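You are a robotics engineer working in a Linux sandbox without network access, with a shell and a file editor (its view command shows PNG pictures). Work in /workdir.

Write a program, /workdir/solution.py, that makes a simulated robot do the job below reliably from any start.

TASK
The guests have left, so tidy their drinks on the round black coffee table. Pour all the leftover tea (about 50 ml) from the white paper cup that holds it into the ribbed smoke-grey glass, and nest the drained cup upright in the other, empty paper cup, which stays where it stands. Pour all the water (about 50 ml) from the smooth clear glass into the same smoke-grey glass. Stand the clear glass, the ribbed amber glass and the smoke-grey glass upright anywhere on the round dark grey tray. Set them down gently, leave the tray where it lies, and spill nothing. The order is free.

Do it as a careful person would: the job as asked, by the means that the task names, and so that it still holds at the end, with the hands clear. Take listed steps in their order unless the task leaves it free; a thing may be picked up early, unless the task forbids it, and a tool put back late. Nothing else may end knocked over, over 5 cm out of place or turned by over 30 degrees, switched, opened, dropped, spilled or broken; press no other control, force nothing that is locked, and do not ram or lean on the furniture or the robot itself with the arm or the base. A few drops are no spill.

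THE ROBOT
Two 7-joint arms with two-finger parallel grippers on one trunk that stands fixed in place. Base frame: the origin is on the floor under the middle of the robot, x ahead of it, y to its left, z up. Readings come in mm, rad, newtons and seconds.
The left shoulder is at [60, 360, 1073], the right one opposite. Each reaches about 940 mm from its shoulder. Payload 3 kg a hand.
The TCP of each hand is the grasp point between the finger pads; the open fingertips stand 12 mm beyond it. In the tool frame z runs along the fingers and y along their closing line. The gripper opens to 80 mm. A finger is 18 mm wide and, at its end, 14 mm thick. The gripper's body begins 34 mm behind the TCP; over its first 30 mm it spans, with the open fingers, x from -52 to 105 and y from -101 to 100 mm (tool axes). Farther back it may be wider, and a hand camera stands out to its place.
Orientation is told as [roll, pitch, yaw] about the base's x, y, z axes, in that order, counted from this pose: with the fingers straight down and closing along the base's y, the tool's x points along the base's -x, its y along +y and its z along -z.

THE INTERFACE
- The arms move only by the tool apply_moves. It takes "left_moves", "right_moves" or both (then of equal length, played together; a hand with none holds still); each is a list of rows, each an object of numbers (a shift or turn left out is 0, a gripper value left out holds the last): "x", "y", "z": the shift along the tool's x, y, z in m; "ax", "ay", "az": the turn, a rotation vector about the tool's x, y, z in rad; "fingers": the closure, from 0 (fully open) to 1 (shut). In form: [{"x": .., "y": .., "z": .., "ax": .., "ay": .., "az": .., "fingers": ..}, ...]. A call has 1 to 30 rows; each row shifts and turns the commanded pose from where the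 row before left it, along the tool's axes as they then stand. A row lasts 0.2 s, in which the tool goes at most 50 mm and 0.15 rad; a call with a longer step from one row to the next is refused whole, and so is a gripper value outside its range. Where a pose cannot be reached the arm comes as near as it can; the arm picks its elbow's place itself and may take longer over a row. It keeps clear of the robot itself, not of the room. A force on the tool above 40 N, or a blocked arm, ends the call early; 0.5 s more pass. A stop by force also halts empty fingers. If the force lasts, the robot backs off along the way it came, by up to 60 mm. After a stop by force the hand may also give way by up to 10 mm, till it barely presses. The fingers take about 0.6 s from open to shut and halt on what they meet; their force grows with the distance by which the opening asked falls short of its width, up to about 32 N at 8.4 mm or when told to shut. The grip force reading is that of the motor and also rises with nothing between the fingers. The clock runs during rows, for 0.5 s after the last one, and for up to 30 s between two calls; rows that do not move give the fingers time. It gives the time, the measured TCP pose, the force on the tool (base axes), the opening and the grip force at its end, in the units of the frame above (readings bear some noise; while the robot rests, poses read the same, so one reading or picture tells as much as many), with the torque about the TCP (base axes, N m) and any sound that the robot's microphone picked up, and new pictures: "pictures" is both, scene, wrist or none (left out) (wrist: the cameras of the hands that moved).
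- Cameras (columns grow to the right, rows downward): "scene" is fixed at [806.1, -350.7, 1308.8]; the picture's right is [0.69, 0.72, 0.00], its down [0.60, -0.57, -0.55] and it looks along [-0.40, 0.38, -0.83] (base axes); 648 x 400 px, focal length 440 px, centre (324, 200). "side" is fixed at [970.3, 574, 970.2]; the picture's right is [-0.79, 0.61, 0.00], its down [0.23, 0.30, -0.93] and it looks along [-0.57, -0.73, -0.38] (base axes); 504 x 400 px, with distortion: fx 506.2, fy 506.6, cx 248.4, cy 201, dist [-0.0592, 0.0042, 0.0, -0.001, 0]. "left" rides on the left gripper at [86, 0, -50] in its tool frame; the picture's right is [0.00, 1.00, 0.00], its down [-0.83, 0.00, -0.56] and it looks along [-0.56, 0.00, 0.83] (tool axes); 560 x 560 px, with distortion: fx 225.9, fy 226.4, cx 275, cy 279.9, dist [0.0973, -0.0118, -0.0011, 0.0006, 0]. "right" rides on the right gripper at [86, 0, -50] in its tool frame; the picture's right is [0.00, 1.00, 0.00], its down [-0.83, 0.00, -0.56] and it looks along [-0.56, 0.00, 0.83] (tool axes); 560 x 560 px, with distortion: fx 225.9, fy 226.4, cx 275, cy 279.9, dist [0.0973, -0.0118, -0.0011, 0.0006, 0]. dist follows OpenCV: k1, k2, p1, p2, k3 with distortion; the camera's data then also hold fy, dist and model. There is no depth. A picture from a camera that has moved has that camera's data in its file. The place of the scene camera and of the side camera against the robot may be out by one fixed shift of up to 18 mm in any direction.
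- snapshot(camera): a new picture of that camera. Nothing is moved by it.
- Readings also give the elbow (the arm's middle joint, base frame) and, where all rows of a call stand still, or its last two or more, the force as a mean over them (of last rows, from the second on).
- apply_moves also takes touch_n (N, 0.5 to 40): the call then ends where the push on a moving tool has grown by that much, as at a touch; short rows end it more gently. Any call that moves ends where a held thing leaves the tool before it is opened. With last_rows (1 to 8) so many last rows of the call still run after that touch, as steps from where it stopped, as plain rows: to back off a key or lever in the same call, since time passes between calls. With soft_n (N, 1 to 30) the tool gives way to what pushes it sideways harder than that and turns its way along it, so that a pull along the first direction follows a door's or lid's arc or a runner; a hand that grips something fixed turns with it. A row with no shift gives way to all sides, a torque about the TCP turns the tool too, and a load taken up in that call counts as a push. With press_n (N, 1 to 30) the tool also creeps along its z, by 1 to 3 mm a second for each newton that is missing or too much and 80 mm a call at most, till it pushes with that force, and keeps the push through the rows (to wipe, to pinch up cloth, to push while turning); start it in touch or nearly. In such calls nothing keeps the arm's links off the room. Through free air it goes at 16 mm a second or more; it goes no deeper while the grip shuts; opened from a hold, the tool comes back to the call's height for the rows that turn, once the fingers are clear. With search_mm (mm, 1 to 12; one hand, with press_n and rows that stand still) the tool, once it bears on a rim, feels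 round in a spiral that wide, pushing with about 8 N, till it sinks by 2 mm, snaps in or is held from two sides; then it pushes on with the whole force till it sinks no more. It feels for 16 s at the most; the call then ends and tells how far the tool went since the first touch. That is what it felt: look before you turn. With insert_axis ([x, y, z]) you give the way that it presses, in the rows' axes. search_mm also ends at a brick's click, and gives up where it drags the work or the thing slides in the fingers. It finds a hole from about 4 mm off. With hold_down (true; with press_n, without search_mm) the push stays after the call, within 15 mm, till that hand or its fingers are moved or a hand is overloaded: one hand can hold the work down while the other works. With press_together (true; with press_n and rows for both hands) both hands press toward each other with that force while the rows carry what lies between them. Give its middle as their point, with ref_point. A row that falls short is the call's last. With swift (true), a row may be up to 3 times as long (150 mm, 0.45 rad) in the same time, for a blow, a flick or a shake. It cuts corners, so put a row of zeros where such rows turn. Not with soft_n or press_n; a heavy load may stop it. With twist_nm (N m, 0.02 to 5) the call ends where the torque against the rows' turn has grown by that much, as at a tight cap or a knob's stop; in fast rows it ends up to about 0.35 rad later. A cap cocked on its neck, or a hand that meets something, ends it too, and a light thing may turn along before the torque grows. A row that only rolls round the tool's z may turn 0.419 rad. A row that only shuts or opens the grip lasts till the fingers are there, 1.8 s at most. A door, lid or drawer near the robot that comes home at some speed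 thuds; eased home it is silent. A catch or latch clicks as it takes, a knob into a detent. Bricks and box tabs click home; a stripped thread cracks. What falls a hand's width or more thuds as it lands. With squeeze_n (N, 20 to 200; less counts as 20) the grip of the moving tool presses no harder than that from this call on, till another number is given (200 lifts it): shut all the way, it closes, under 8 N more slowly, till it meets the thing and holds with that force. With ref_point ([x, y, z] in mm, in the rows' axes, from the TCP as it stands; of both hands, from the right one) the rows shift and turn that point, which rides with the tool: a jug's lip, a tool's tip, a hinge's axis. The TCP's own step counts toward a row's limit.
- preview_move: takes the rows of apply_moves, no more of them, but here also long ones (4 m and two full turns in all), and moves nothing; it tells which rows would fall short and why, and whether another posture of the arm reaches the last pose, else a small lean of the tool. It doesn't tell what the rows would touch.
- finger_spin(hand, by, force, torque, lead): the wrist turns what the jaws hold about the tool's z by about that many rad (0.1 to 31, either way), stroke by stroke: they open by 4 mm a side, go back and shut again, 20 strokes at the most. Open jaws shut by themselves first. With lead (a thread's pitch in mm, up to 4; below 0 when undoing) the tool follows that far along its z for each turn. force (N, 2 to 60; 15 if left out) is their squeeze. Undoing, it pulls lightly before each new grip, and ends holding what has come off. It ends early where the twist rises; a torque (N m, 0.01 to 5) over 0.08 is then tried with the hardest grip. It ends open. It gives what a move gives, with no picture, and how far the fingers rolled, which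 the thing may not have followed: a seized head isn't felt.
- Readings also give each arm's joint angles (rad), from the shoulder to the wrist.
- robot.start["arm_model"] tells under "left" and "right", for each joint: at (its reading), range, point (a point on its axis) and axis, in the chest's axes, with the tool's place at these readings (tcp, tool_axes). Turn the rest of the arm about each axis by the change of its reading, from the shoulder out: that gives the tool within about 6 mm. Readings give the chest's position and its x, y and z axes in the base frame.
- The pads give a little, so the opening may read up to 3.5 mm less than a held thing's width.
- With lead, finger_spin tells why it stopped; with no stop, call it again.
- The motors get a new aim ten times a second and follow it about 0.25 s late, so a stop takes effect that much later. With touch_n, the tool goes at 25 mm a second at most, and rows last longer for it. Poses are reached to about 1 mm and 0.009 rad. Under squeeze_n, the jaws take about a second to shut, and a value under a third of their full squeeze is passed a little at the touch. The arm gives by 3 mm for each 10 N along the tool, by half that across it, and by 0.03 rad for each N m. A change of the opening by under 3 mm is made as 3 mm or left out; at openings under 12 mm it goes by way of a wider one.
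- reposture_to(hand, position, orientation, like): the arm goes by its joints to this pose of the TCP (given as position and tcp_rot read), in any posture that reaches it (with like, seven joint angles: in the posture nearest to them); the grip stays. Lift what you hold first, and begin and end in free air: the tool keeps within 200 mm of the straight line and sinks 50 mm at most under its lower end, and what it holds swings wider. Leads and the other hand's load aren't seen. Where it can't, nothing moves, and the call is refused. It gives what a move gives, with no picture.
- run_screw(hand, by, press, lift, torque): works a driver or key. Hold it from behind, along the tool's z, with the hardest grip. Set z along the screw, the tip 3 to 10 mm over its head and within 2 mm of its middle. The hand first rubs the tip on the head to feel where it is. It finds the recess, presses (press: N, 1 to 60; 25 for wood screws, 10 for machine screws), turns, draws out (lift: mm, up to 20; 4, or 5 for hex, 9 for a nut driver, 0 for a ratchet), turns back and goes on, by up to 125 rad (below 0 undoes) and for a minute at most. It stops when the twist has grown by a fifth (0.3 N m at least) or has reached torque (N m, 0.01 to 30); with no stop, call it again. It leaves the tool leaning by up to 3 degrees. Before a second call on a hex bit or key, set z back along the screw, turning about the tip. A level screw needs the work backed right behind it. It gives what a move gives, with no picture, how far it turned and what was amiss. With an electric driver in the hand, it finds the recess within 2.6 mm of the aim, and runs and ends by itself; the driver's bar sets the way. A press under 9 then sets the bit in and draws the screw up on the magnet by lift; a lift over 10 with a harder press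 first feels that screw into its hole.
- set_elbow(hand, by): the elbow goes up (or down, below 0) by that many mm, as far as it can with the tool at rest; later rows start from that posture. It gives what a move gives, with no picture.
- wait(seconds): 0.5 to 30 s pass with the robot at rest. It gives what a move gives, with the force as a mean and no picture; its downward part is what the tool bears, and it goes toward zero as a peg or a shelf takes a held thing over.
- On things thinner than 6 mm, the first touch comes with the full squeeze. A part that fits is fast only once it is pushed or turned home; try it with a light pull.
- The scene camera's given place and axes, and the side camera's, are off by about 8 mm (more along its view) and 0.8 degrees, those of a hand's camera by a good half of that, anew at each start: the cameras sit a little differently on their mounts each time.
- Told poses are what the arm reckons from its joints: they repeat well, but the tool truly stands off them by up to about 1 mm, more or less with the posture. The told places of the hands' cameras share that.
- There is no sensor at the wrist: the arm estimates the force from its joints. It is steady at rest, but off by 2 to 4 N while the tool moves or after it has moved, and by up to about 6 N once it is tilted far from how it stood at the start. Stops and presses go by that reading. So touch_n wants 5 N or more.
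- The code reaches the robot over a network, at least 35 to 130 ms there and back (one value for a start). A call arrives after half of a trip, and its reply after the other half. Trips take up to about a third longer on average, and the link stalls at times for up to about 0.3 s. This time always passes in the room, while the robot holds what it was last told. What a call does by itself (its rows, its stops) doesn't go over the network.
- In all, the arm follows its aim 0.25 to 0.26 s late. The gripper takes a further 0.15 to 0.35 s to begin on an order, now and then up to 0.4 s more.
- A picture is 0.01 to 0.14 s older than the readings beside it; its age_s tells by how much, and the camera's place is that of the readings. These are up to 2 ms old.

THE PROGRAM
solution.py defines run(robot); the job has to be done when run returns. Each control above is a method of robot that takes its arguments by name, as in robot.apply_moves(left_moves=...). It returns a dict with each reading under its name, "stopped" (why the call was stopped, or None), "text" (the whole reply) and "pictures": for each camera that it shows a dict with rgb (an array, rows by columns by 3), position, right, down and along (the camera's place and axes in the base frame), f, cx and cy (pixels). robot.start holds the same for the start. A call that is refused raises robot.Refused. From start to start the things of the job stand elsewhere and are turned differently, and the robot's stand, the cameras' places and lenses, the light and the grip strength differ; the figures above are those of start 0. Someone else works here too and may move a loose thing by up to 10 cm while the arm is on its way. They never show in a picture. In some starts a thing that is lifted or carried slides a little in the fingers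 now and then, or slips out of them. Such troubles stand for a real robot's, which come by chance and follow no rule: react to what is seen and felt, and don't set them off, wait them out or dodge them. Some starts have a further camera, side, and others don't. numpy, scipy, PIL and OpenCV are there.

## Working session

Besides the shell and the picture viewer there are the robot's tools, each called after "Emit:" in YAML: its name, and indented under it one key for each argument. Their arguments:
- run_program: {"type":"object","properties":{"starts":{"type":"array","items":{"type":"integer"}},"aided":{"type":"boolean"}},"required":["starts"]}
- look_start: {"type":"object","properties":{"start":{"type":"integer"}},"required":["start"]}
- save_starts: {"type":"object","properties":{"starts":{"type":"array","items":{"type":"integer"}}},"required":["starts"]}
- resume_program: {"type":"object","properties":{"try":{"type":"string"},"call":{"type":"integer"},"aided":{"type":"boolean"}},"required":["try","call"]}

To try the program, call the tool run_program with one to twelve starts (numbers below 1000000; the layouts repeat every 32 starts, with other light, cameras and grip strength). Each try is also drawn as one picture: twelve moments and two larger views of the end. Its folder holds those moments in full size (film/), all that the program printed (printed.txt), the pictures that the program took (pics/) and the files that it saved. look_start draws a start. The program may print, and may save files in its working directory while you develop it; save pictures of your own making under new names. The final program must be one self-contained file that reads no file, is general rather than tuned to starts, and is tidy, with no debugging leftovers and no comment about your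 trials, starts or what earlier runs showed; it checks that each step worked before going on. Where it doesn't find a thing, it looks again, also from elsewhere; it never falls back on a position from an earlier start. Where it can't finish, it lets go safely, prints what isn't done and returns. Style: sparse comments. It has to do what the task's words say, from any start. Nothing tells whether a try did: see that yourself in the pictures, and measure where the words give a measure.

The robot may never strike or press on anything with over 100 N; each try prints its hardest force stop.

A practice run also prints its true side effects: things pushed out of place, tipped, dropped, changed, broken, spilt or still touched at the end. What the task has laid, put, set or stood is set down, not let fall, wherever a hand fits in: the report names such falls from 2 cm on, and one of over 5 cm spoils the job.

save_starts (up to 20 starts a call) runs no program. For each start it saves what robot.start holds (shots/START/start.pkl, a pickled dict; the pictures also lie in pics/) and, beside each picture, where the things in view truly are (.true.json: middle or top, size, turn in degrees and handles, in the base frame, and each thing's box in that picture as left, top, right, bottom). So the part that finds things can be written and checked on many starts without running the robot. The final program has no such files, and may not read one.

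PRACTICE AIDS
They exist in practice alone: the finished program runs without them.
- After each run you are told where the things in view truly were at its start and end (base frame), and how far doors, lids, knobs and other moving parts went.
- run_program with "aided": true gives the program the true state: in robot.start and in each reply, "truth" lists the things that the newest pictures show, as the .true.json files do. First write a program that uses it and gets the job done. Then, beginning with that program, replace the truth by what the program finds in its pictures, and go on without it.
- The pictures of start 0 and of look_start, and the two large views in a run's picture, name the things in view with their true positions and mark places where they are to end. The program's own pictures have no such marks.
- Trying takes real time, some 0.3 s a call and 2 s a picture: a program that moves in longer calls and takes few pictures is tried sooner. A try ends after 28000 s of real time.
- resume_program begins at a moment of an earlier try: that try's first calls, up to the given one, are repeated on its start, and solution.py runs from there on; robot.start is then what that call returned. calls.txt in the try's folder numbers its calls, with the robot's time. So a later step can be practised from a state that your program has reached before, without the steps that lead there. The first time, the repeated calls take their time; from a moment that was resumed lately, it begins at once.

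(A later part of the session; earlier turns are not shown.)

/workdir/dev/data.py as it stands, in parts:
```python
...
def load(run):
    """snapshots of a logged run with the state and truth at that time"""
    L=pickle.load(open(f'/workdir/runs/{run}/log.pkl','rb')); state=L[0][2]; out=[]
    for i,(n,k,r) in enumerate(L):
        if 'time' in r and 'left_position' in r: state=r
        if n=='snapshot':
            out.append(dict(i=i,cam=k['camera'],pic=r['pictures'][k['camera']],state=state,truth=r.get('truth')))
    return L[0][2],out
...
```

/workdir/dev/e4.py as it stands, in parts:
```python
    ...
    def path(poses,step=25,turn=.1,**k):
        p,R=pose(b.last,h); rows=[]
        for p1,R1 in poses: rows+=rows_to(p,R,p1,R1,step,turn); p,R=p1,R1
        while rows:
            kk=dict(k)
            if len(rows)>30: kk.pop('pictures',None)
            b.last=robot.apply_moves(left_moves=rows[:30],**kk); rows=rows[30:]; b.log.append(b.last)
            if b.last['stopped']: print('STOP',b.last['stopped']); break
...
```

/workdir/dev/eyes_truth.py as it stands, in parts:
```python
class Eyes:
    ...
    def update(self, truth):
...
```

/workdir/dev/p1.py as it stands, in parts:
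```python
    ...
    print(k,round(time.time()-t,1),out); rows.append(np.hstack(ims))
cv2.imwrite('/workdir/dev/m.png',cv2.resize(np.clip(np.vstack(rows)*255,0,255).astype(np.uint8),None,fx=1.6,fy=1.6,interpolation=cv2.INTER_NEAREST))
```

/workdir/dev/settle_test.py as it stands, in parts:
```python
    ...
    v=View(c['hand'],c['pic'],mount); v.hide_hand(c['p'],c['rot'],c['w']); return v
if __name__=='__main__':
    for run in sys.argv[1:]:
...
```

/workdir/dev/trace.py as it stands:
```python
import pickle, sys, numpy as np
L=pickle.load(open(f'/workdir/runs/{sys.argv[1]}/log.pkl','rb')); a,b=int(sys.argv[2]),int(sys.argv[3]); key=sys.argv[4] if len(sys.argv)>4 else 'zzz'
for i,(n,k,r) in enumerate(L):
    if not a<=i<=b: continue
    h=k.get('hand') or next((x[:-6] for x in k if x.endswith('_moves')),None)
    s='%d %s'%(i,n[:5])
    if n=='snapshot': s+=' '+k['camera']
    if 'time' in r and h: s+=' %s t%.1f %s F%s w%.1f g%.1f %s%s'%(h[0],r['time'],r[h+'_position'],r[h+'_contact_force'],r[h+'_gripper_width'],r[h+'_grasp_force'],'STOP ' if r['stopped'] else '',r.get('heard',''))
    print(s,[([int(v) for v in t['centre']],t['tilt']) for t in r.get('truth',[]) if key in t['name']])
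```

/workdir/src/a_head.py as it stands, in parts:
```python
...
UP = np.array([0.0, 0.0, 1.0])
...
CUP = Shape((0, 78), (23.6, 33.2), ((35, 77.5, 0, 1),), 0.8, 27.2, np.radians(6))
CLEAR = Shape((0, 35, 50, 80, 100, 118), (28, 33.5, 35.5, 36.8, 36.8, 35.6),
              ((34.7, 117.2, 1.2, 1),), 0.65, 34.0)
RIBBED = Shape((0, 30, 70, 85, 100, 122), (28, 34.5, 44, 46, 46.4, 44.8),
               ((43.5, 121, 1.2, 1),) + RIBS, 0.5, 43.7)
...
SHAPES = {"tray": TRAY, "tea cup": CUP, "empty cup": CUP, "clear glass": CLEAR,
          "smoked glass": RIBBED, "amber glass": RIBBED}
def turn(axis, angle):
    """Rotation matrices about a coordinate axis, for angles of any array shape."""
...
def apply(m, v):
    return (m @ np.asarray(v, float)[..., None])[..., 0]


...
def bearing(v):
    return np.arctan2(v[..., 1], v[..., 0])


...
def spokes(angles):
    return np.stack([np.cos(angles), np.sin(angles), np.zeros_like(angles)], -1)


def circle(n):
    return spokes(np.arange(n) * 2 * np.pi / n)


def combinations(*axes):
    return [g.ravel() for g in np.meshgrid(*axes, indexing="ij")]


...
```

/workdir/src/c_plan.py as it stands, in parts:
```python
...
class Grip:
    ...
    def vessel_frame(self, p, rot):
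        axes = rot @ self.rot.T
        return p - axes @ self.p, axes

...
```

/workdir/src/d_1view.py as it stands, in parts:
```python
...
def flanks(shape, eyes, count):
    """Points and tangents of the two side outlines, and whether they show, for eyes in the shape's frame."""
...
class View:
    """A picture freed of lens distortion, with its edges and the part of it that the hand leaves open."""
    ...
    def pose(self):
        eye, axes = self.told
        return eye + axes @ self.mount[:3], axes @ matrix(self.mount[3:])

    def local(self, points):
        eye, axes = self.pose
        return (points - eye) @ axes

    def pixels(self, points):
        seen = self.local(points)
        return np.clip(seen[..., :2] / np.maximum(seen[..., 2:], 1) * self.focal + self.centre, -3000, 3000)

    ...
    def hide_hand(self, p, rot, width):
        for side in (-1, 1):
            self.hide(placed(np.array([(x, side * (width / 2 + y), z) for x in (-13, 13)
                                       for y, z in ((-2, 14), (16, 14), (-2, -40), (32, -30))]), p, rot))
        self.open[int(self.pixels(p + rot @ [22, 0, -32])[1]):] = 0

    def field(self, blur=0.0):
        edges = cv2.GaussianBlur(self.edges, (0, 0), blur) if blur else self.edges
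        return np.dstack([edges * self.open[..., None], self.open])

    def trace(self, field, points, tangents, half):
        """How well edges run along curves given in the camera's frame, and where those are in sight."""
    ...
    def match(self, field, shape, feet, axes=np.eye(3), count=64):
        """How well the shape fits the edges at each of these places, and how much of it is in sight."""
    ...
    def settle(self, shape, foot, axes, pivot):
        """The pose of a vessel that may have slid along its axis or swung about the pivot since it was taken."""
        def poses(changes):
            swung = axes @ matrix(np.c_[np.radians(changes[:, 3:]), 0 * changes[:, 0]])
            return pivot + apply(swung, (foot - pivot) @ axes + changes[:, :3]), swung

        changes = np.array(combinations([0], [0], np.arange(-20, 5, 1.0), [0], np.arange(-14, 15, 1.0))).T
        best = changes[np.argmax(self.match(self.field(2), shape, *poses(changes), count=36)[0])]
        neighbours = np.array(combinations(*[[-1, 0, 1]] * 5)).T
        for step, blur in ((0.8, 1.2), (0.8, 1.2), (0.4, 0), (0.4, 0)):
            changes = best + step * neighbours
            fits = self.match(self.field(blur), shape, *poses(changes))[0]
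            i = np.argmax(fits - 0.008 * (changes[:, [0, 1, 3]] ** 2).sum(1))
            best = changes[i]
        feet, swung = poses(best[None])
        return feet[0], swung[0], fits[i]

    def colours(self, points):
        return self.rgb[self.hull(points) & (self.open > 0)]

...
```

Emit:
run_program:
  starts: [0,1,2,3,4,5,7,8,9,11]
  aided: true

```text
start 0: the program ran to its end; ended at 379 s after 295 calls; force stops 0; side effects: none; picture: runs/026_start0/film.png
truly, at the start (base frame, mm): used paper cup middle [503.0, 144.0, 464.0], turned 135.0 degrees; used smoked glass middle [604.0, 106.0, 486.0], turned -127.0 degrees; used paper cup middle [416.0, 99.0, 464.0], turned 135.0 degrees; used clear glass middle [695.0, 11.0, 484.0], turned 135.0 degrees; round tray middle [488.0, -125.0, 437.0], turned 135.0 degrees; used amber glass middle [724.0, -116.0, 486.0], turned 135.0 degrees
truly, at the end (base frame, mm): used paper cup middle [506.0, 141.0, 464.0], turned 129.0 degrees; used smoked glass middle [609.0, 108.0, 486.0], turned -126.0 degrees; used paper cup middle [416.0, 99.0, 464.0], turned 135.0 degrees; used clear glass middle [699.0, 14.0, 484.0], turned 132.0 degrees; round tray middle [488.0, -125.0, 437.0], turned 135.0 degrees; used amber glass middle [727.0, -117.0, 486.0], turned 134.0 degrees; round coffee table middle [528.0, -72.0, 212.0], turned 135.0 degrees
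12 holds

start 1: the program ran to its end; ended at 376 s after 293 calls; force stops 0; side effects: none; picture: runs/026_start1/film.png
truly, at the start (base frame, mm): used paper cup middle [475.0, -130.0, 464.0], turned -90.0 degrees; used smoked glass middle [438.0, -10.0, 486.0], turned -90.0 degrees; used paper cup middle [567.0, -160.0, 464.0], turned -90.0 degrees; used clear glass middle [432.0, 100.0, 484.0], turned -90.0 degrees; round tray middle [675.0, 50.0, 437.0], turned -90.0 degrees; used amber glass middle [503.0, 210.0, 486.0], turned -90.0 degrees
truly, at the end (base frame, mm): used paper cup middle [478.0, -130.0, 464.0], turned -92.0 degrees; used smoked glass middle [435.0, -10.0, 486.0], turned -77.0 degrees; used paper cup middle [567.0, -160.0, 464.0], turned -90.0 degrees; used clear glass middle [433.0, 92.0, 484.0], turned -94.0 degrees; round tray middle [675.0, 50.0, 437.0], turned -90.0 degrees; used amber glass middle [471.0, 213.0, 486.0], turned -93.0 degrees; round coffee table middle [610.0, 40.0, 212.0], turned -90.0 degrees
12 holds

start 2: the program ran to its end; ended at 357 s after 286 calls; force stops 0; side effects: none; picture: runs/026_start2/film.png
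truly, at the start (base frame, mm): used paper cup middle [370.0, -42.0, 464.0], turned 180.0 degrees; used smoked glass middle [490.0, -5.0, 486.0], turned 180.0 degrees; used paper cup middle [340.0, -135.0, 464.0], turned 180.0 degrees; used clear glass middle [600.0, 0.0, 484.0], turned 180.0 degrees; round tray middle [550.0, -242.0, 437.0], turned 180.0 degrees; used amber glass middle [710.0, -70.0, 486.0], turned 180.0 degrees
truly, at the end (base frame, mm): used paper cup middle [369.0, -46.0, 464.0], turned 174.0 degrees; used smoked glass middle [487.0, -5.0, 486.0], turned 175.0 degrees; used paper cup middle [340.0, -135.0, 464.0], turned 180.0 degrees; used clear glass middle [599.0, 3.0, 484.0], turned 173.0 degrees; round tray middle [550.0, -242.0, 437.0], turned 180.0 degrees; used amber glass middle [709.0, -67.0, 486.0], turned 179.0 degrees; round coffee table middle [540.0, -177.0, 212.0], turned 180.0 degrees
12 holds

start 3: the program crashed; ended at 384 s after 294 calls; force stops 0; side effects: glass amber tipped; picture: runs/026_start3/film.png
truly, at the start (base frame, mm): used paper cup middle [344.0, 57.0, 464.0], turned -180.0 degrees; used smoked glass middle [464.0, 94.0, 486.0], turned -180.0 degrees; used paper cup middle [314.0, -35.0, 464.0], turned -180.0 degrees; used clear glass middle [574.0, 100.0, 484.0], turned -180.0 degrees; round tray middle [524.0, -143.0, 437.0], turned -180.0 degrees; used amber glass middle [684.0, 29.0, 486.0], turned -180.0 degrees
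truly, at the end (base frame, mm): used paper cup middle [343.0, 48.0, 464.0], turned 177.0 degrees; used smoked glass middle [464.0, 92.0, 486.0], turned 177.0 degrees; used paper cup middle [314.0, -35.0, 464.0], turned 180.0 degrees; used clear glass middle [602.0, 37.0, 484.0], turned -172.0 degrees; round tray middle [524.0, -143.0, 437.0], turned 180.0 degrees; used amber glass middle [714.0, 20.0, 465.0], turned -177.0 degrees; round coffee table middle [514.0, -78.0, 212.0], turned 180.0 degrees
amber glass the amber glass is not where it was
  survey of 4 lacks {'amber glass'}
  survey of 8 lacks {'amber glass'}
  survey of 12 lacks {'amber glass'}
11 holds
Traceback (most recent call last):
  File "solution.py", line 1432, in _collect
    plans=plan_pick(body.arms[h],name,job.things); plans=plans[np.isclose(plans.grip.lean,lean)]
  File "solution.py", line 438, in plan_pick
    pose = upright(things[name], heading)
                   ~~~~~~^^^^^^
KeyError: 'amber glass'

start 4: the program ran to its end; ended at 371 s after 289 calls; force stops 0; side effects: none; picture: runs/026_start4/film.png
truly, at the start (base frame, mm): used paper cup middle [370.0, 289.0, 464.0], turned -180.0 degrees; used smoked glass middle [490.0, 326.0, 486.0], turned -180.0 degrees; used paper cup middle [340.0, 197.0, 464.0], turned -180.0 degrees; used clear glass middle [600.0, 332.0, 484.0], turned -180.0 degrees; round tray middle [550.0, 89.0, 437.0], turned -180.0 degrees; used amber glass middle [710.0, 261.0, 486.0], turned -180.0 degrees
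truly, at the end (base frame, mm): used paper cup middle [368.0, 288.0, 464.0], turned 176.0 degrees; used smoked glass middle [489.0, 326.0, 486.0], turned 175.0 degrees; used paper cup middle [340.0, 197.0, 464.0], turned 180.0 degrees; used clear glass middle [599.0, 333.0, 484.0], turned 175.0 degrees; round tray middle [550.0, 89.0, 437.0], turned 180.0 degrees; used amber glass middle [711.0, 263.0, 486.0], turned 177.0 degrees; round coffee table middle [540.0, 154.0, 212.0], turned 180.0 degrees
12 holds

start 5: the program crashed; ended at 289 s after 218 calls; force stops 0; side effects: glass clear is still touched; picture: runs/026_start5/film.png
truly, at the start (base frame, mm): used paper cup middle [357.0, 157.0, 464.0], turned -180.0 degrees; used smoked glass middle [477.0, 194.0, 486.0], turned -180.0 degrees; used paper cup middle [327.0, 65.0, 464.0], turned -180.0 degrees; used clear glass middle [599.0, 174.0, 484.0], turned 92.0 degrees; round tray middle [537.0, -43.0, 437.0], turned -180.0 degrees; used amber glass middle [697.0, 129.0, 486.0], turned -180.0 degrees
truly, at the end (base frame, mm): used paper cup middle [355.0, 156.0, 464.0], turned 179.0 degrees; used smoked glass middle [474.0, 193.0, 486.0], turned 178.0 degrees; used paper cup middle [327.0, 65.0, 464.0], turned 180.0 degrees; used clear glass middle [213.0, 791.0, 946.0], turned 145.0 degrees; round tray middle [537.0, -43.0, 437.0], turned 180.0 degrees; used amber glass middle [697.0, 129.0, 486.0], turned 180.0 degrees; round coffee table middle [527.0, 22.0, 212.0], turned 180.0 degrees
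clear glass the clear glass is not where it was
  survey of 4 lacks {'clear glass'}
  survey of 8 lacks {'clear glass'}
  survey of 12 lacks {'clear glass'}
8 holds
Traceback (most recent call last):
  File "solution.py", line 1432, in _collect
    plans=plan_pick(body.arms[h],name,job.things); plans=plans[np.isclose(plans.grip.lean,lean)]
  File "solution.py", line 438, in plan_pick
    pose = upright(things[name], heading)
                   ~~~~~~^^^^^^
KeyError: 'clear glass'

start 7: the program ran to its end; ended at 424 s after 313 calls; force stops 0; side effects: glass clear tipped; spilled 40 ml or g; glass clear was dropped, not set down; something was spilt; picture: runs/026_start7/film.png
truly, at the start (base frame, mm): used paper cup middle [370.0, -10.0, 464.0], turned 180.0 degrees; used smoked glass middle [490.0, 27.0, 486.0], turned 180.0 degrees; used paper cup middle [340.0, -103.0, 464.0], turned 180.0 degrees; used clear glass middle [598.0, 9.0, 484.0], turned 5.0 degrees; round tray middle [550.0, -210.0, 437.0], turned 180.0 degrees; used amber glass middle [710.0, -38.0, 486.0], turned 180.0 degrees
truly, at the end (base frame, mm): used paper cup middle [370.0, -12.0, 464.0], turned 179.0 degrees; used smoked glass middle [491.0, 29.0, 486.0], turned -179.0 degrees; used paper cup middle [340.0, -103.0, 464.0], turned 180.0 degrees; used clear glass middle [671.0, 39.0, 459.0], turned 0.0 degrees; round tray middle [549.0, -213.0, 437.0], turned 180.0 degrees; used amber glass middle [712.0, -39.0, 486.0], turned -180.0 degrees; round coffee table middle [540.0, -145.0, 212.0], turned 180.0 degrees
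clear glass the clear glass is not where it was
  survey of 4 lacks {'clear glass'}
  survey of 8 lacks {'clear glass'}
  survey of 12 lacks {'clear glass'}
12 holds

start 8: the program ran to its end; ended at 357 s after 293 calls; force stops 0; side effects: none; picture: runs/026_start8/film.png
truly, at the start (base frame, mm): used paper cup middle [477.0, 99.0, 464.0], turned 135.0 degrees; used smoked glass middle [589.0, 40.0, 486.0], turned 135.0 degrees; used paper cup middle [391.0, 54.0, 464.0], turned 135.0 degrees; used clear glass middle [670.0, -34.0, 484.0], turned 135.0 degrees; round tray middle [463.0, -171.0, 437.0], turned 135.0 degrees; used amber glass middle [698.0, -162.0, 486.0], turned 135.0 degrees
truly, at the end (base frame, mm): used paper cup middle [480.0, 99.0, 464.0], turned 140.0 degrees; used smoked glass middle [592.0, 42.0, 486.0], turned 133.0 degrees; used paper cup middle [391.0, 54.0, 464.0], turned 135.0 degrees; used clear glass middle [673.0, -34.0, 484.0], turned 138.0 degrees; round tray middle [463.0, -171.0, 437.0], turned 135.0 degrees; used amber glass middle [701.0, -159.0, 486.0], turned 139.0 degrees; round coffee table middle [502.0, -117.0, 212.0], turned 135.0 degrees
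12 holds

start 9: the program ran to its end; ended at 359 s after 290 calls; force stops 0; side effects: none; picture: runs/026_start9/film.png
truly, at the start (base frame, mm): used paper cup middle [370.0, 232.0, 464.0], turned 180.0 degrees; used smoked glass middle [487.0, 280.0, 486.0], turned -77.0 degrees; used paper cup middle [340.0, 139.0, 464.0], turned 180.0 degrees; used clear glass middle [600.0, 274.0, 484.0], turned 180.0 degrees; round tray middle [550.0, 32.0, 437.0], turned 180.0 degrees; used amber glass middle [710.0, 204.0, 486.0], turned 180.0 degrees
truly, at the end (base frame, mm): used paper cup middle [369.0, 232.0, 464.0], turned 173.0 degrees; used smoked glass middle [487.0, 278.0, 486.0], turned -79.0 degrees; used paper cup middle [340.0, 139.0, 464.0], turned 180.0 degrees; used clear glass middle [599.0, 272.0, 484.0], turned -180.0 degrees; round tray middle [550.0, 32.0, 437.0], turned 180.0 degrees; used amber glass middle [712.0, 205.0, 486.0], turned -180.0 degrees; round coffee table middle [540.0, 97.0, 212.0], turned 180.0 degrees
12 holds

start 11: the program ran to its end; ended at 347 s after 285 calls; force stops 0; side effects: none; picture: runs/026_start11/film.png
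truly, at the start (base frame, mm): used paper cup middle [420.0, 138.0, 464.0], turned 180.0 degrees; used smoked glass middle [540.0, 175.0, 486.0], turned 180.0 degrees; used paper cup middle [390.0, 45.0, 464.0], turned 180.0 degrees; used clear glass middle [654.0, 164.0, 484.0], turned 85.0 degrees; round tray middle [600.0, -62.0, 437.0], turned 180.0 degrees; used amber glass middle [760.0, 110.0, 486.0], turned 180.0 degrees
truly, at the end (base frame, mm): used paper cup middle [421.0, 134.0, 464.0], turned -178.0 degrees; used smoked glass middle [541.0, 173.0, 486.0], turned 180.0 degrees; used paper cup middle [390.0, 45.0, 464.0], turned 180.0 degrees; used clear glass middle [654.0, 160.0, 484.0], turned 86.0 degrees; round tray middle [600.0, -62.0, 437.0], turned 180.0 degrees; used amber glass middle [763.0, 111.0, 486.0], turned 179.0 degrees; round coffee table middle [590.0, 3.0, 212.0], turned 180.0 degrees
12 holds
```

```bash
cd /workdir && python3 - <<'EOF'
import pickle,glob,numpy as np
for s in (3,5,7):
    D=pickle.load(open(f'/workdir/runs/026_start{s}/hold.pkl','rb'))
    print(s,[(d['name'][:3],round(float(d['d']))) for d in D])
EOF
n=$(grep -c . runs/026_start5/calls.txt); python3 dev/trace.py 026_start5 176 194 clear | grep -v snaps; echo; python3 dev/trace.py 026_start3 250 268 amber| grep -v snaps; echo; python3 dev/trace.py 026_start7 196 218 clear| grep -v snaps
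```

```text
3 [('smo', 15), ('smo', 5), ('smo', 0), ('tea', 10), ('tea', 16), ('tea', 0), ('cle', 20), ('cle', 20), ('cle', 9), ('amb', 3), ('amb', 17)]
5 [('smo', 10), ('smo', 14), ('smo', 5), ('tea', 8), ('tea', 0), ('tea', 10), ('cle', 0), ('cle', 0)]
7 [('smo', 22), ('smo', 6), ('smo', 0), ('tea', 8), ('tea', 17), ('tea', 0), ('cle', 0), ('cle', 0), ('cle', 5), ('amb', 12), ('amb', 20), ('amb', 7)]

Traceback (most recent call last):
  File "/workdir/dev/trace.py", line 2, in <module>
    L=pickle.load(open(f'/workdir/runs/{sys.argv[1]}/log.pkl','rb')); a,b=int(sys.argv[2]),int(sys.argv[3]); key=sys.argv[4] if len(sys.argv)>4 else 'zzz'
                  ~~~~^^^^^^^^^^^^^^^^^^^^^^^^^^^^^^^^^^^^^^^^^^^^^
FileNotFoundError: [Errno 2] No such file or directory: '/workdir/runs/026_start5/log.pkl'
Traceback (most recent call last):
  File "/workdir/dev/trace.py", line 2, in <module>
    L=pickle.load(open(f'/workdir/runs/{sys.argv[1]}/log.pkl','rb')); a,b=int(sys.argv[2]),int(sys.argv[3]); key=sys.argv[4] if len(sys.argv)>4 else 'zzz'
                  ~~~~^^^^^^^^^^^^^^^^^^^^^^^^^^^^^^^^^^^^^^^^^^^^^
FileNotFoundError: [Errno 2] No such file or directory: '/workdir/runs/026_start3/log.pkl'
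Traceback (most recent call last):
  File "/workdir/dev/trace.py", line 2, in <module>
    L=pickle.load(open(f'/workdir/runs/{sys.argv[1]}/log.pkl','rb')); a,b=int(sys.argv[2]),int(sys.argv[3]); key=sys.argv[4] if len(sys.argv)>4 else 'zzz'
                  ~~~~^^^^^^^^^^^^^^^^^^^^^^^^^^^^^^^^^^^^^^^^^^^^^
FileNotFoundError: [Errno 2] No such file or directory: '/workdir/runs/026_start7/log.pkl'
```

```bash
cd /workdir && python3 - <<'EOF'
import pickle,glob,numpy as np,cv2,json
for s,j in ((3,-1),(5,-1),(7,8)):
    d=pickle.load(open(f'/workdir/runs/026_start{s}/hold.pkl','rb'))[j]
    print(s,d['name'],d['d'],'lean',np.degrees(np.arcsin(d['grip'][1][0,2])).round())
    for sh in d['shots']:
        t=[t for t in sh['truth'] if d['name'].split()[0] in t['name']]
        print('  ',sh['p'],sh['w'],[(t['centre'],t['tilt']) for t in t])
EOF
sed -n 176,192p runs/026_start5/calls.txt | tr '\n' ';'; ls runs/026_start5/pics | grep png | tail -18 | tr '\n' ' '
```

```text
3 amber glass 16.917269857004193 lean 14.0
   [696.2 -14.5 528.4] 4.9 [([685.0, 28.0, 486.0], 1)]
   [695.6 -14.2 573.9] 4.9 [([685.0, 28.0, 515.0], 1)]
   [ 615.2 -100.2  659.6] 0.0 [([714.0, 20.0, 465.0], 78)]
5 clear glass 0.0 lean 14.0
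   [607.8 140.7 523.7] 4.6 [([600.0, 174.0, 484.0], 0)]
   [607.5 140.9 678.9] 3.6 [([603.0, 169.0, 609.0], 5)]
   [577.1  31.4 679.6] 3.6 [([572.0, 60.0, 610.0], 5)]
7 clear glass 5.011789918667836 lean 27.0
   [608.1 -23.1 528.9] 5.2 [([601.0, 10.0, 484.0], 1)]
   [607.6 -23.1 657.1] 0.0 [([671.0, 38.0, 459.0], 85)]
   [ 582.6 -132.8  657.6] 0.0 [([671.0, 38.0, 459.0], 85)]
176 220.3 s apply_moves;177 220.4 s snapshot;178 221.5 s apply_moves;179 221.6 s snapshot;180 224.4 s apply_moves;181 225.8 s apply_moves;182 225.8 s snapshot;183 228.2 s apply_moves;184 228.2 s snapshot;185 230.0 s apply_moves;186 230.0 s snapshot;187 231.8 s apply_moves;188 233.6 s apply_moves;189 235.8 s apply_moves;190 241.3 s apply_moves;191 242.9 s apply_moves;192 242.9 s snapshot;206_left.png 208_left.png 211_left.png 213_left.png 216_left.png 223_left.png 226_left.png 228_left.png 230_left.png 232_left.png 235_left.png 237_left.png 239_left.png 241_left.png 245_right.png 247_right.png 249_right.png 251_right.png 
```

```bash
cd /workdir && cat > dev/holdlib.py <<'EOF'
import sys, pickle, glob, time
for f in sorted(glob.glob('/workdir/src/[a-f]_*.py')): exec(compile(open(f).read(),f,'exec'))
def load(pattern='026'):
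    out=[]
    for f in sorted(glob.glob(f'/workdir/runs/{pattern}_*/hold.pkl')):
        for j,d in enumerate(pickle.load(open(f,'rb'))):
            d['id']=f.split('/')[-2][9:]+'.%d'%j; d['shape']=SHAPES[d['name']]; d['grip']=Grip(*d['grip']); H=d['shape'].height
            for k,s in enumerate(d['shots']):
                f0,a0=d['grip'].vessel_frame(s['p'],s['rot']); mid=f0+a0[:,2]*H/2
                key={'tea':'cup'}.get(d['name'][:3],d['name'].split()[0])
                c=[t for t in s['truth'] if key in t['name']]
                s['off']=None
                if c and s['w']>1:
                    t=min(c,key=lambda t:np.linalg.norm(np.array(t['centre'])-mid))
                    s['off']=(np.array(t['centre'])-mid)@a0; s['tilt']=t['tilt']
            out.append(d)
    return out
def view_of(d,s,mount=None):
    v=View(d['hand'],s['pic'],d['mount'] if mount is None else mount); v.hide_hand(s['p'],s['rot'],s['w']); return v
EOF
python3 - <<'EOF'
import sys; sys.path.insert(0,'/workdir/dev')
from holdlib import *
D=load(); print(len(D))
for d in D:
    o=[s['off'] for s in d['shots']]
    ex=[None if x is None else round(float(-(x[2]-o[0][2])-d['d'])) for x in o[1:]]
    if any(e is None or abs(e)>2 for e in ex): print(d['id'],d['name'],'lean%.0f'%np.degrees(d['grip'].lean),'d%.0f'%d['d'],'extra',ex,[s.get('tilt') for s in d['shots']],[s['w'] for s in d['shots']])
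EOF
```

```text
115
1.0 smoked glass lean0 d19 extra [-1, 3] [1, 1, 1] [4.4, 4.4, 2.7]
1.11 amber glass lean27 d4 extra [None, None] [0, None, None] [5.4, 0.0, 0.0]
11.1 smoked glass lean14 d6 extra [7, 10] [0, 1, 2] [4.0, 4.2, 4.0]
11.6 clear glass lean0 d0 extra [11, 11] [1, 1, 1] [5.0, 5.0, 5.0]
3.8 clear glass lean27 d9 extra [None, None] [1, None, None] [5.2, 0.0, 0.0]
3.10 amber glass lean14 d17 extra [-1, None] [1, 1, None] [4.9, 4.9, 0.0]
5.4 tea cup lean14 d0 extra [5, 6] [1, 5, 5] [4.6, 4.0, 4.0]
5.7 clear glass lean14 d0 extra [30, 30] [0, 5, 5] [4.6, 3.6, 3.6]
7.0 smoked glass lean0 d22 extra [None, None] [1, None, None] [3.6, 0.0, 0.0]
7.8 clear glass lean27 d5 extra [None, None] [1, None, None] [5.2, 0.0, 0.0]
```

```bash
cd /workdir && cat > dev/h1.py <<'EOF'
import sys; sys.path.insert(0,'/workdir/dev')
from holdlib import *
D=load()
def arc_scores(d,s,half,slides,swings,blur=0,span=50):
    v=View(d['hand'],s['pic'],d['mount']); p,rot=s['p'],s['rot']
    v.open[int(v.pixels(p + rot @ [22, 0, -32])[1]):] = 0
    shape=d['shape']; foot,axes=d['grip'].vessel_frame(p,rot)
    sl,sw=combinations(slides,swings)
    swung=axes@turn(1,np.radians(sw)); feet=p+apply(swung,(foot-p)@axes-sl[:,None]*UP)
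    eye=(v.pose[0]-foot)@axes
    ring=spokes(bearing(eye)+np.radians(np.linspace(-span,span,41)))
    r,z=shape.hoops[0][:2]
    into=np.swapaxes(swung,-1,-2)@v.pose[1]
    a,seen=v.trace(v.field(blur),v.local(feet)[:,None]+(ring*r+z*UP)@into,np.cross(UP,ring)@into,half)
    return (a.mean(1)/np.maximum(seen.mean(1),.5)).reshape(len(slides),len(swings)),seen.mean(1).reshape(len(slides),len(swings))
if __name__=='__main__':
    slides=np.arange(-8,36,.25); swings=np.arange(-8,8.1,1)
    cols=[]
    for shape in (RIBBED,CLEAR,CUP):
        rows=[]
        S=sorted([(round(d['grip'].lean,2),-s['off'][2],i,k) for i,d in enumerate(D) if d['shape'] is shape for k,s in enumerate(d['shots']) if s['off'] is not None])
        for lean,true,i,k in S:
            sc,seen=arc_scores(D[i],D[i]['shots'][k],0,slides,swings)
            row=np.clip(sc.max(1)/1.8,0,1)[:,None]*np.array([255,255,255.]); row[seen.max(1)<.4]=(0,0,90)
            row=np.repeat(np.repeat(row[None],5,0),2,1); j=int((true+8)*8); row[2,max(j-2,0):j+3]=(255,0,0); row[:,:4]=(0,lean*500,0)
            rows.append(row)
        cols.append(np.vstack(rows))
    H=max(len(c) for c in cols)
    cv2.imwrite('dev/m.png',np.hstack([np.pad(c,((0,H-len(c)),(0,12),(0,0))) for c in cols])[...,::-1])
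EOF
time python3 dev/h1.py
```

```text
[ WARN:0@30.203] global loadsave.cpp:1063 imwrite_ Unsupported depth image for selected encoder is fallbacked to CV_8U.

real	0m30.532s
user	0m27.179s
sys	0m7.271s
```

View /workdir/dev/m.png

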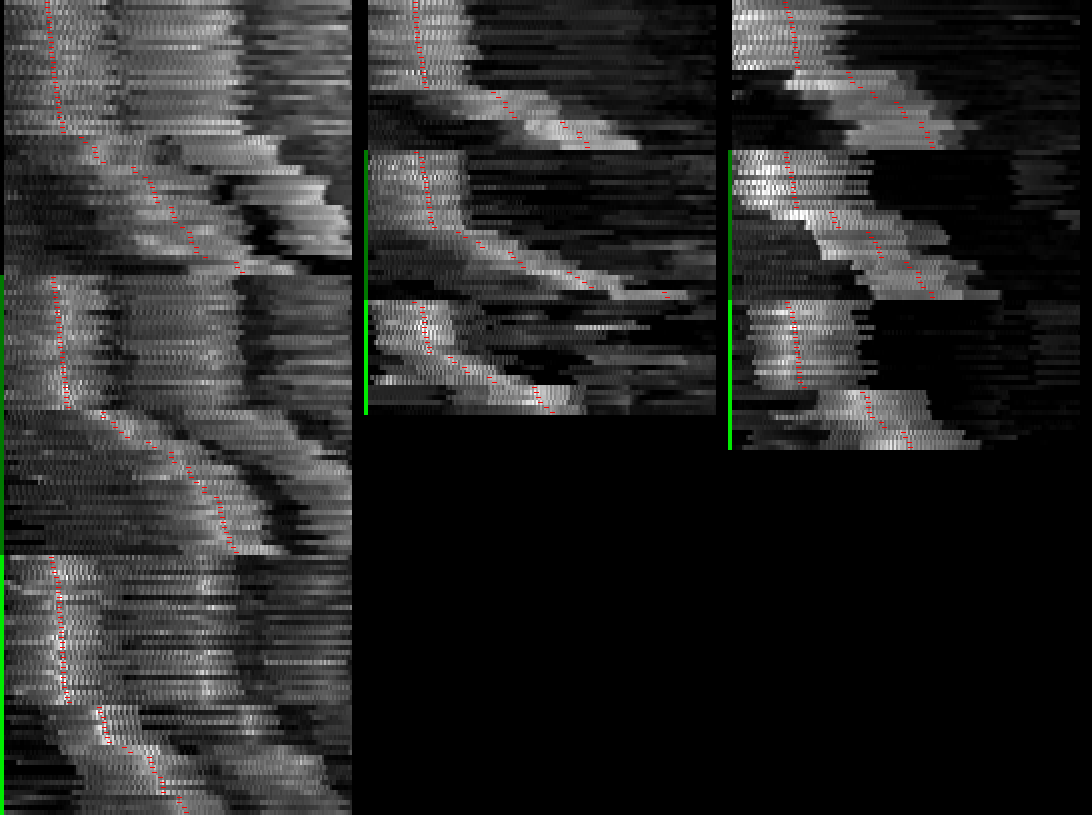

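```bash
cd /workdir && cat > dev/h2.py <<'EOF'
import sys; sys.path.insert(0,'/workdir/dev')
from holdlib import *
D=load()
SL=np.arange(-4,35,1.0); SW=np.arange(-14,15,1.0)
def tables(d,s,v):
    p,rot=s['p'],s['rot']; shape=d['shape']; foot,axes=d['grip'].vessel_frame(p,rot)
    sl,sw=combinations(SL,SW)
    swung=axes@turn(1,np.radians(sw)); feet=p+apply(swung,(foot-p)@axes-sl[:,None]*UP)
    into=np.swapaxes(swung,-1,-2)@v.pose[1]; L=v.local(feet)[:,None]
    eye=(v.pose[0]-foot)@axes; out={}
    for blur in (1.5,2.5):
        F=v.field(blur); r,z=shape.hoops[0][:2]
        ring=spokes(bearing(eye)+np.radians(np.arange(0,360,5.)))
        a,seen=v.trace(F,L+(ring*r+z*UP)@into,np.cross(UP,ring)@into,0)
        out['rim',blur]=a.astype(np.float16),seen.astype(np.float16)
        pts,tan,shown=flanks(shape,-apply(into,L[:,0]),12)
        a,seen=v.trace(F,L+pts@into,tan@into,0)
        out['fl',blur]=(a*shown).astype(np.float16),(seen*shown).astype(np.float16)
    out['off']=(feet+swung[:,:,2]*shape.height/2-foot-axes[:,2]*shape.height/2)@axes
    return out
if __name__=='__main__':
    T=[]
    for i,d in enumerate(D):
        for k,s in enumerate(d['shots']):
            if s['off'] is None: continue
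            t=tables(d,s,view_of(d,s)); t.update(id=d['id'],k=k,kind=d['shape'].height,lean=d['grip'].lean,true=s['off'],tilt=s['tilt']); T.append(t)
    pickle.dump(T,open('/tmp/T.pkl','wb'))
EOF
time python3 dev/h2.py; cat > dev/h3.py <<'EOF'
import pickle,numpy as np
T=pickle.load(open('/tmp/T.pkl','rb'))
SL=np.arange(-4,35,1.0); SW=np.arange(-14,15,1.0)
ang=np.abs((np.arange(0,360,5.)+180)%360-180)
def est(t,blur,far,wf,share,pen):
    a,s=[x.astype(np.float32) for x in t['rim',blur]]; w=np.where(ang<60,1,far); w=w/w.sum()
    fa,fs=[x.astype(np.float32) for x in t['fl',blur]]
    f=(a@w+wf*fa.mean(1))/np.maximum(s@w+wf*fs.mean(1),.6*(1+wf))
    f=f.reshape(len(SL),len(SW))-pen*SW**2
    m=f.max(1); i0=np.argmax(m>=share*m.max()); g=f.copy(); g[i0+9:]=-9
    j=np.argmax(g); return t['off'][j],g.max()
if __name__=='__main__':
  for kind in (122,118,78):
    S=[t for t in T if t['kind']==kind]; res=[]
    for blur in (1.5,2.5):
      for far in (0,.3,1):
        for wf in (.3,.6,1.2):
          for share in (1,.85,.7):
            for pen in (0,.001):
              e=np.array([est(t,blur,far,wf,share,pen)[0]-t['true'] for t in S])
              res.append(((np.abs(e[:,2])>5).sum(),np.abs(e[:,2]).mean().round(2),np.abs(e[:,0]).mean().round(2),np.median(e,0).round(1).tolist(),blur,far,wf,share,pen))
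    print(kind,len(S))
    for r in sorted(res)[:7]: print('  ',*r)
EOF
time python3 dev/h3.py
```

```text
122 163
   1 1.32 0.96 [0.4, 0.0, 1.0] 2.5 1 0.6 0.7 0.001
   2 1.48 0.99 [0.4, 0.0, 1.3] 2.5 0.3 0.6 0.7 0.001
   2 1.5 1.08 [0.6, 0.0, 1.0] 2.5 1 1.2 0.85 0.001
   2 1.78 0.97 [0.6, 0.0, 1.6] 2.5 0.3 1.2 0.85 0.001
   3 1.52 0.97 [0.2, 0.0, 1.3] 1.5 0.3 0.6 0.7 0.001
   4 1.48 1.01 [0.3, 0.0, 1.0] 2.5 0.3 0.3 0.7 0.001
   4 1.58 0.97 [0.4, 0.0, 1.0] 2.5 1 0.6 0.85 0.001
118 83
   0 1.34 0.89 [-0.3, -0.1, 1.0] 2.5 1 0.6 0.85 0.001
   0 1.34 0.89 [-0.3, -0.1, 1.0] 2.5 1 0.6 1 0.001
   0 1.34 0.94 [-0.3, -0.1, 1.2] 2.5 0.3 0.3 0.7 0.001
   0 1.34 0.94 [-0.3, -0.1, 1.2] 2.5 0.3 0.3 0.85 0.001
   0 1.34 0.94 [-0.3, -0.1, 1.2] 2.5 0.3 0.3 1 0.001
   0 1.36 0.99 [-0.3, -0.1, 1.1] 2.5 1 0.3 0.7 0.001
   0 1.37 1.0 [-0.3, -0.1, 1.1] 2.5 1 0.3 0.85 0.001
78 90
   0 0.73 1.25 [-1.2, -0.8, 0.1] 2.5 0.3 0.6 0.85 0.001
   0 0.73 1.25 [-1.2, -0.8, 0.1] 2.5 0.3 0.6 1 0.001
   0 0.74 1.11 [-1.1, -0.8, 0.2] 2.5 1 0.3 0.7 0.001
   0 0.74 1.11 [-1.1, -0.8, 0.2] 2.5 1 0.3 0.85 0.001
   0 0.74 1.11 [-1.1, -0.8, 0.2] 2.5 1 0.3 1 0.001
   0 0.75 1.15 [-1.1, -0.8, 0.2] 2.5 1 0.6 0.85 0.001
   0 0.75 1.15 [-1.1, -0.8, 0.2] 2.5 1 0.6 1 0.001
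real	0m48.843s
user	0m37.335s
sys	0m14.718s

real	0m50.499s
user	0m35.367s
sys	0m15.200s
```

```bash
cd /workdir && python3 - <<'EOF'
p='src/d_1view.py'; s=open(p).read()
old=s[s.index('        changes = np.array(combinations([0], [0], np.arange(-20'):s.index('    def colours(')]
new='''        def fits_of(changes, blur):
            fits = self.match(self.field(blur), rimmed, *poses(changes), count=72)[0]
            return fits - changes ** 2 @ [0.008, 0.008, 0, 0.008, 0.001]

        rimmed = replace(shape, hoops=((*shape.hoops[0][:2], 0, 1),))
        changes = np.array(combinations([0], [0], np.arange(-34, 5, 1.0), [0], np.arange(-14, 15, 1.0))).T
        fits = fits_of(changes, 2.5)
        # A rib can pass for the rim, so only the highest of the good fits count.
        highest = changes[fits >= fits.max() - 0.3 * abs(fits.max()), 2].max()
        best = changes[np.argmax(np.where(changes[:, 2] > highest - 9, fits, -9))]
        for step in (0.8, 0.8, 0.4):
            changes = best + step * np.array(combinations(*[[-1, 0, 1]] * 5)).T
            fits = fits_of(changes, 2)
            best = changes[np.argmax(fits)]
        feet, swung = poses(best[None])
        return feet[0], swung[0], fits.max()

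'''
open(p,'w').write(s.replace(old,new))
EOF
cat > dev/h4.py <<'EOF'
import sys; sys.path.insert(0,'/workdir/dev')
from holdlib import *
D=load(sys.argv[1] if len(sys.argv)>1 else '026'); R={}
for d in D:
    for k,s in enumerate(d['shots']):
        if s['off'] is None: continue
        v=view_of(d,s); f0,a0=d['grip'].vessel_frame(s['p'],s['rot']); H=d['shape'].height
        foot,axes,fit=v.settle(d['shape'],f0,a0,s['p'])
        e=(foot+axes[:,2]*H/2-f0-a0[:,2]*H/2)@a0-s['off']
        R.setdefault(H,[]).append((*e,fit,np.degrees(np.arccos(axes[2,2]))-s['tilt']))
        if np.abs(e).max()>4.5: print(d['id'],k,d['name'],'lean%.0f'%np.degrees(d['grip'].lean),'true',s['off'].round(),'err',e.round(),'fit%.2f'%fit)
for H,r in R.items():
    r=np.array(r); print(H,len(r),'bias',r[:,:3].mean(0).round(1),'sd',r[:,:3].std(0).round(1),'tilt err',r[:,4].mean().round(1),r[:,4].std().round(1),'fit',np.percentile(r[:,3],[0,2,10,50]).round(2))
EOF
time python3 dev/h4.py; python3 dev/settle_test.py 025_start6 025_start15 024_start0 024_start13 021_start1 021_start22| awk '{print}' | python3 -c "
import sys,re,numpy as np
n=0;F=[]
for l in sys.stdin:
    t,e=[np.array(x.split(),float) for x in re.findall(r'\[(.*?)\]',l)]; n+=1
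    if np.abs(t-e).max()>5 or ' tilt 9' in l or ' tilt 10' in l: print(l.strip())
print(n)"
```

```text
0.6 1 clear glass lean0 true [ -0.   1. -17.] err [-1. -1. 16.] fit0.63
1.4 1 tea cup lean14 true [  1.   4. -16.] err [-2. -3. 20.] fit0.41
4.2 0 smoked glass lean27 true [ 2. -0.  0.] err [ 4. -2.  6.] fit0.57
122 163 bias [0.7 0.1 0.9] sd [1.  0.9 1.3] tilt err 0.3 1.1 fit [0.41 0.42 0.47 0.58]
78 90 bias [-0.7 -0.1  0.2] sd [0.8 1.1 2.3] tilt err 0.2 0.9 fit [0.41 0.5  0.59 0.78]
118 83 bias [ 0.3 -0.   1.3] sd [1.1 1.  2.1] tilt err 0.2 1.2 fit [0.46 0.53 0.6  0.72]
025_start6 33 smoke tilt 1 true [ 0. -0.  1.] est [  3.  -1. -15.] fit 1.20
025_start6 60 paper tilt 99 true [-0.  1.  0.] est [-2.  2.  1.] fit 0.97
025_start6 151 clear tilt 99 true [  9.  -3. -26.] est [ 10.  -0. -25.] fit 0.92
025_start15 31 smoke tilt 1 true [-0.  0.  1.] est [  4.  -1. -12.] fit 1.42
025_start15 61 paper tilt 100 true [ 1. -1.  0.] est [-0.  0.  3.] fit 0.81
025_start15 147 clear tilt 104 true [1. 1. 1.] est [2. 2. 4.] fit 0.92
025_start15 181 amber tilt 1 true [ 1. -1.  1.] est [  4.  -1. -11.] fit 1.19
025_start15 183 amber tilt 1 true [ 0. -0.  1.] est [ 6. -1. -3.] fit 0.78
024_start0 71 paper tilt 1 true [ 0. -1. -1.] est [1. 0. 5.] fit 0.76
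024_start0 75 paper tilt 99 true [ 0. -1. -1.] est [1. 1. 4.] fit 0.71
024_start0 81 paper tilt 1 true [ 0. -1. -1.] est [1. 2. 5.] fit 0.55
024_start0 84 paper tilt 2 true [ 0. -2. -1.] est [0. 1. 5.] fit 0.62
024_start0 156 clear tilt 106 true [ 1. -1.  1.] est [-0.  0.  1.] fit 1.10
024_start0 190 amber tilt 1 true [-1. -1.  2.] est [-3. -0. -4.] fit 0.87
024_start0 192 amber tilt 1 true [-0. -0.  2.] est [-4.  0. -7.] fit 1.02
024_start13 22 smoke tilt 1 true [-0.  0.  0.] est [2. 1. 6.] fit 0.79
024_start13 26 smoke tilt 1 true [-1. -0.  1.] est [  1.   1. -12.] fit 0.97
024_start13 53 paper tilt 100 true [-0. -0. -1.] est [-2.  0.  2.] fit 0.96
024_start13 135 clear tilt 105 true [ 2. -0.  1.] est [-1. -0.  2.] fit 1.13
024_start13 169 amber tilt 1 true [-1.  1.  1.] est [  2.  -1. -12.] fit 1.44
024_start13 171 amber tilt 1 true [-1.  0.  1.] est [  2.  -2. -13.] fit 1.38
021_start1 23 smoke tilt 1 true [1. 0. 1.] est [ -3.   1. -11.] fit 0.82
021_start1 42 paper tilt 2 true [ 1. -1. -0.] est [-5. -1. -8.] fit 0.66
021_start1 43 paper tilt 2 true [ 1. -1. -0.] est [-5. -1. -8.] fit 0.65
021_start1 47 paper tilt 100 true [ 0. -1. -1.] est [-6.  1. -6.] fit 0.56
021_start1 50 paper tilt 1 true [ 1. -1. -1.] est [-5. -2. -9.] fit 0.45
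021_start1 79 clear tilt 104 true [ 2.  1. -2.] est [ 0.  0. -1.] fit 0.95
021_start22 21 smoke tilt 1 true [-1. -0.  2.] est [  4.   0. -12.] fit 1.03
021_start22 23 smoke tilt 1 true [-1. -0.  1.] est [ 6. -1. -8.] fit 1.07
021_start22 47 paper tilt 99 true [ 0.  0. -0.] est [-0. -1.  3.] fit 0.96
021_start22 79 clear tilt 106 true [2. 1. 0.] est [2. 0. 4.] fit 0.96
140
real	0m37.029s
user	0m37.094s
sys	0m2.524s
```

```bash
cd /workdir && python3 - <<'EOF'
import sys; sys.path.insert(0,'dev')
from h3 import *
for kind in (122,118,78):
    S=[t for t in T if t['kind']==kind]
    for share in (1,.9,.8,.75,.7,.65,.6):
        E=np.array([est(t,2.5,1,.5,share,.001)[0]-t['true'] for t in S])[:,2]
        print(kind,share,'false slide',(E<-5).sum(),'missed',(E>6).sum(),end=' | ')
    print()
# how the true band compares with the best band, and with the best wrong one above it
for kind in (122,118,78):
    a=[];b=[]
    for t in [t for t in T if t['kind']==kind]:
        A,s=[x.astype(np.float32) for x in t['rim',2.5]]; fa,fs=[x.astype(np.float32) for x in t['fl',2.5]]
        f=((A.mean(1)+.5*fa.mean(1))/np.maximum(s.mean(1)+.5*fs.mean(1),.9)).reshape(len(SL),len(SW))-.001*SW**2
        m=f.max(1); d=SL+t['true'][2]
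        a.append(m[np.abs(d)<4].max()/m.max()); b.append(m[d<-10].max(initial=0)/m.max())
    print(kind,'true/best',np.sort(a)[:6].round(2),'above/best',np.sort(b)[-6:].round(2))
EOF
```

```text
122 1 false slide 24 missed 0 | 122 0.9 false slide 13 missed 0 | 122 0.8 false slide 6 missed 0 | 122 0.75 false slide 1 missed 0 | 122 0.7 false slide 1 missed 0 | 122 0.65 false slide 1 missed 3 | 122 0.6 false slide 1 missed 3 | 
118 1 false slide 0 missed 0 | 118 0.9 false slide 0 missed 0 | 118 0.8 false slide 0 missed 0 | 118 0.75 false slide 0 missed 1 | 118 0.7 false slide 0 missed 1 | 118 0.65 false slide 0 missed 1 | 118 0.6 false slide 0 missed 1 | 
78 1 false slide 0 missed 0 | 78 0.9 false slide 0 missed 0 | 78 0.8 false slide 0 missed 0 | 78 0.75 false slide 0 missed 0 | 78 0.7 false slide 0 missed 1 | 78 0.65 false slide 0 missed 1 | 78 0.6 false slide 0 missed 2 | 
122 true/best [0.77 0.77 0.78 0.79 0.79 0.8 ] above/best [0.55 0.55 0.61 0.66 0.67 0.86]
118 true/best [0.99 1.   1.   1.   1.   1.  ] above/best [0.56 0.58 0.59 0.6  0.64 0.79]
78 true/best [1. 1. 1. 1. 1. 1.] above/best [0.49 0.5  0.57 0.59 0.63 0.71]
```

```bash
cd /workdir && cat > dev/h5.py <<'EOF'
import sys; sys.path.insert(0,'/workdir/dev')
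from holdlib import *
D=load(); SL=np.arange(-4,35,1.0); SW=np.arange(-14,15,1.0); T=[]
for d in D:
    if d['shape'] is not RIBBED: continue
    for k,s in enumerate(d['shots']):
        if s['off'] is None: continue
        v=view_of(d,s); p,rot=s['p'],s['rot']; shape=d['shape']; foot,axes=d['grip'].vessel_frame(p,rot)
        sl,sw=combinations(SL,SW); swung=axes@turn(1,np.radians(sw)); feet=p+apply(swung,(foot-p)@axes-sl[:,None]*UP)
        into=np.swapaxes(swung,-1,-2)@v.pose[1]; L=v.local(feet)[:,None]; F=v.field(2.5); ring=circle(72); A=[]
        for r,z in [h[:2] for h in shape.hoops[:3]]+[(46.3,102),(46.3,98),(45,111)]:
            a,seen=v.trace(F,L+(ring*r+z*UP)@into,np.cross(UP,ring)@into,0); A.append((a.mean(1),seen.mean(1)))
        pts,tan,shown=flanks(shape,-apply(into,L[:,0]),12); a,seen=v.trace(F,L+pts@into,tan@into,0); A.append(((a*shown).mean(1),(seen*shown).mean(1)))
        T.append((np.array(A),s['off'],d['grip'].lean))
pickle.dump(T,open('/tmp/T5.pkl','wb'))
EOF
python3 dev/h5.py; python3 - <<'EOF'
import pickle,numpy as np
T=pickle.load(open('/tmp/T5.pkl','rb')); SL=np.arange(-4,35,1.0); SW=np.arange(-14,15,1.0)
for w in ([1,0,0,0,0,0,.5],[1,.3,0,0,0,0,.5],[1,.3,.3,0,0,0,.5],[1,.6,0,0,0,0,.5],[1,1,0,0,0,0,.5],[1,0,0,.6,0,0,.5],[1,0,0,0,.6,0,.5],[1,.6,0,0,0,0,1],[1,.6,0,0,0,-.3,.5]):
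    w=np.array(w); r=[]
    for A,off,lean in T:
        f=(w@A[:,0]/np.maximum(np.abs(w)@A[:,1],.6*np.abs(w).sum())).reshape(len(SL),-1)-.001*SW**2
        m=f.max(1); d=SL+off[2]; r.append((m[np.abs(d)<4].max()/m[d>7].max(initial=.01),m[np.abs(d)<4].max()/m[d<-7].max(initial=.01)))
    r=np.array(r); print(w,'true/below',np.sort(r[:,0])[[0,1,2,5,16]].round(2),'true/above',np.sort(r[:,1])[[0,1,2,5]].round(2))
EOF
```

```text
[1.  0.  0.  0.  0.  0.  0.5] true/below [0.75 0.77 0.78 0.82 0.96] true/above [0.93 1.1  1.26 1.43]
[1.  0.3 0.  0.  0.  0.  0.5] true/below [0.71 0.74 0.77 0.79 0.91] true/above [0.91 1.09 1.25 1.4 ]
[1.  0.3 0.3 0.  0.  0.  0.5] true/below [0.76 0.76 0.78 0.82 0.9 ] true/above [0.9  1.05 1.26 1.33]
[1.  0.6 0.  0.  0.  0.  0.5] true/below [0.72 0.72 0.73 0.79 0.87] true/above [0.89 1.08 1.24 1.27]
[1.  1.  0.  0.  0.  0.  0.5] true/below [0.71 0.73 0.74 0.78 0.84] true/above [0.87 1.02 1.06 1.15]
[1.  0.  0.  0.6 0.  0.  0.5] true/below [0.73 0.8  0.8  0.83 0.95] true/above [0.94 1.1  1.39 1.43]
[1.  0.  0.  0.  0.6 0.  0.5] true/below [0.67 0.69 0.73 0.76 0.85] true/above [0.81 1.03 1.06 1.1 ]
[1.  0.6 0.  0.  0.  0.  1. ] true/below [0.9  0.94 0.95 0.96 1.04] true/above [0.95 1.05 1.1  1.16]
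[ 1.   0.6  0.   0.   0.  -0.3  0.5] true/below [0.73 0.76 0.77 0.78 0.85] true/above [0.89 0.97 1.2  1.29]
```

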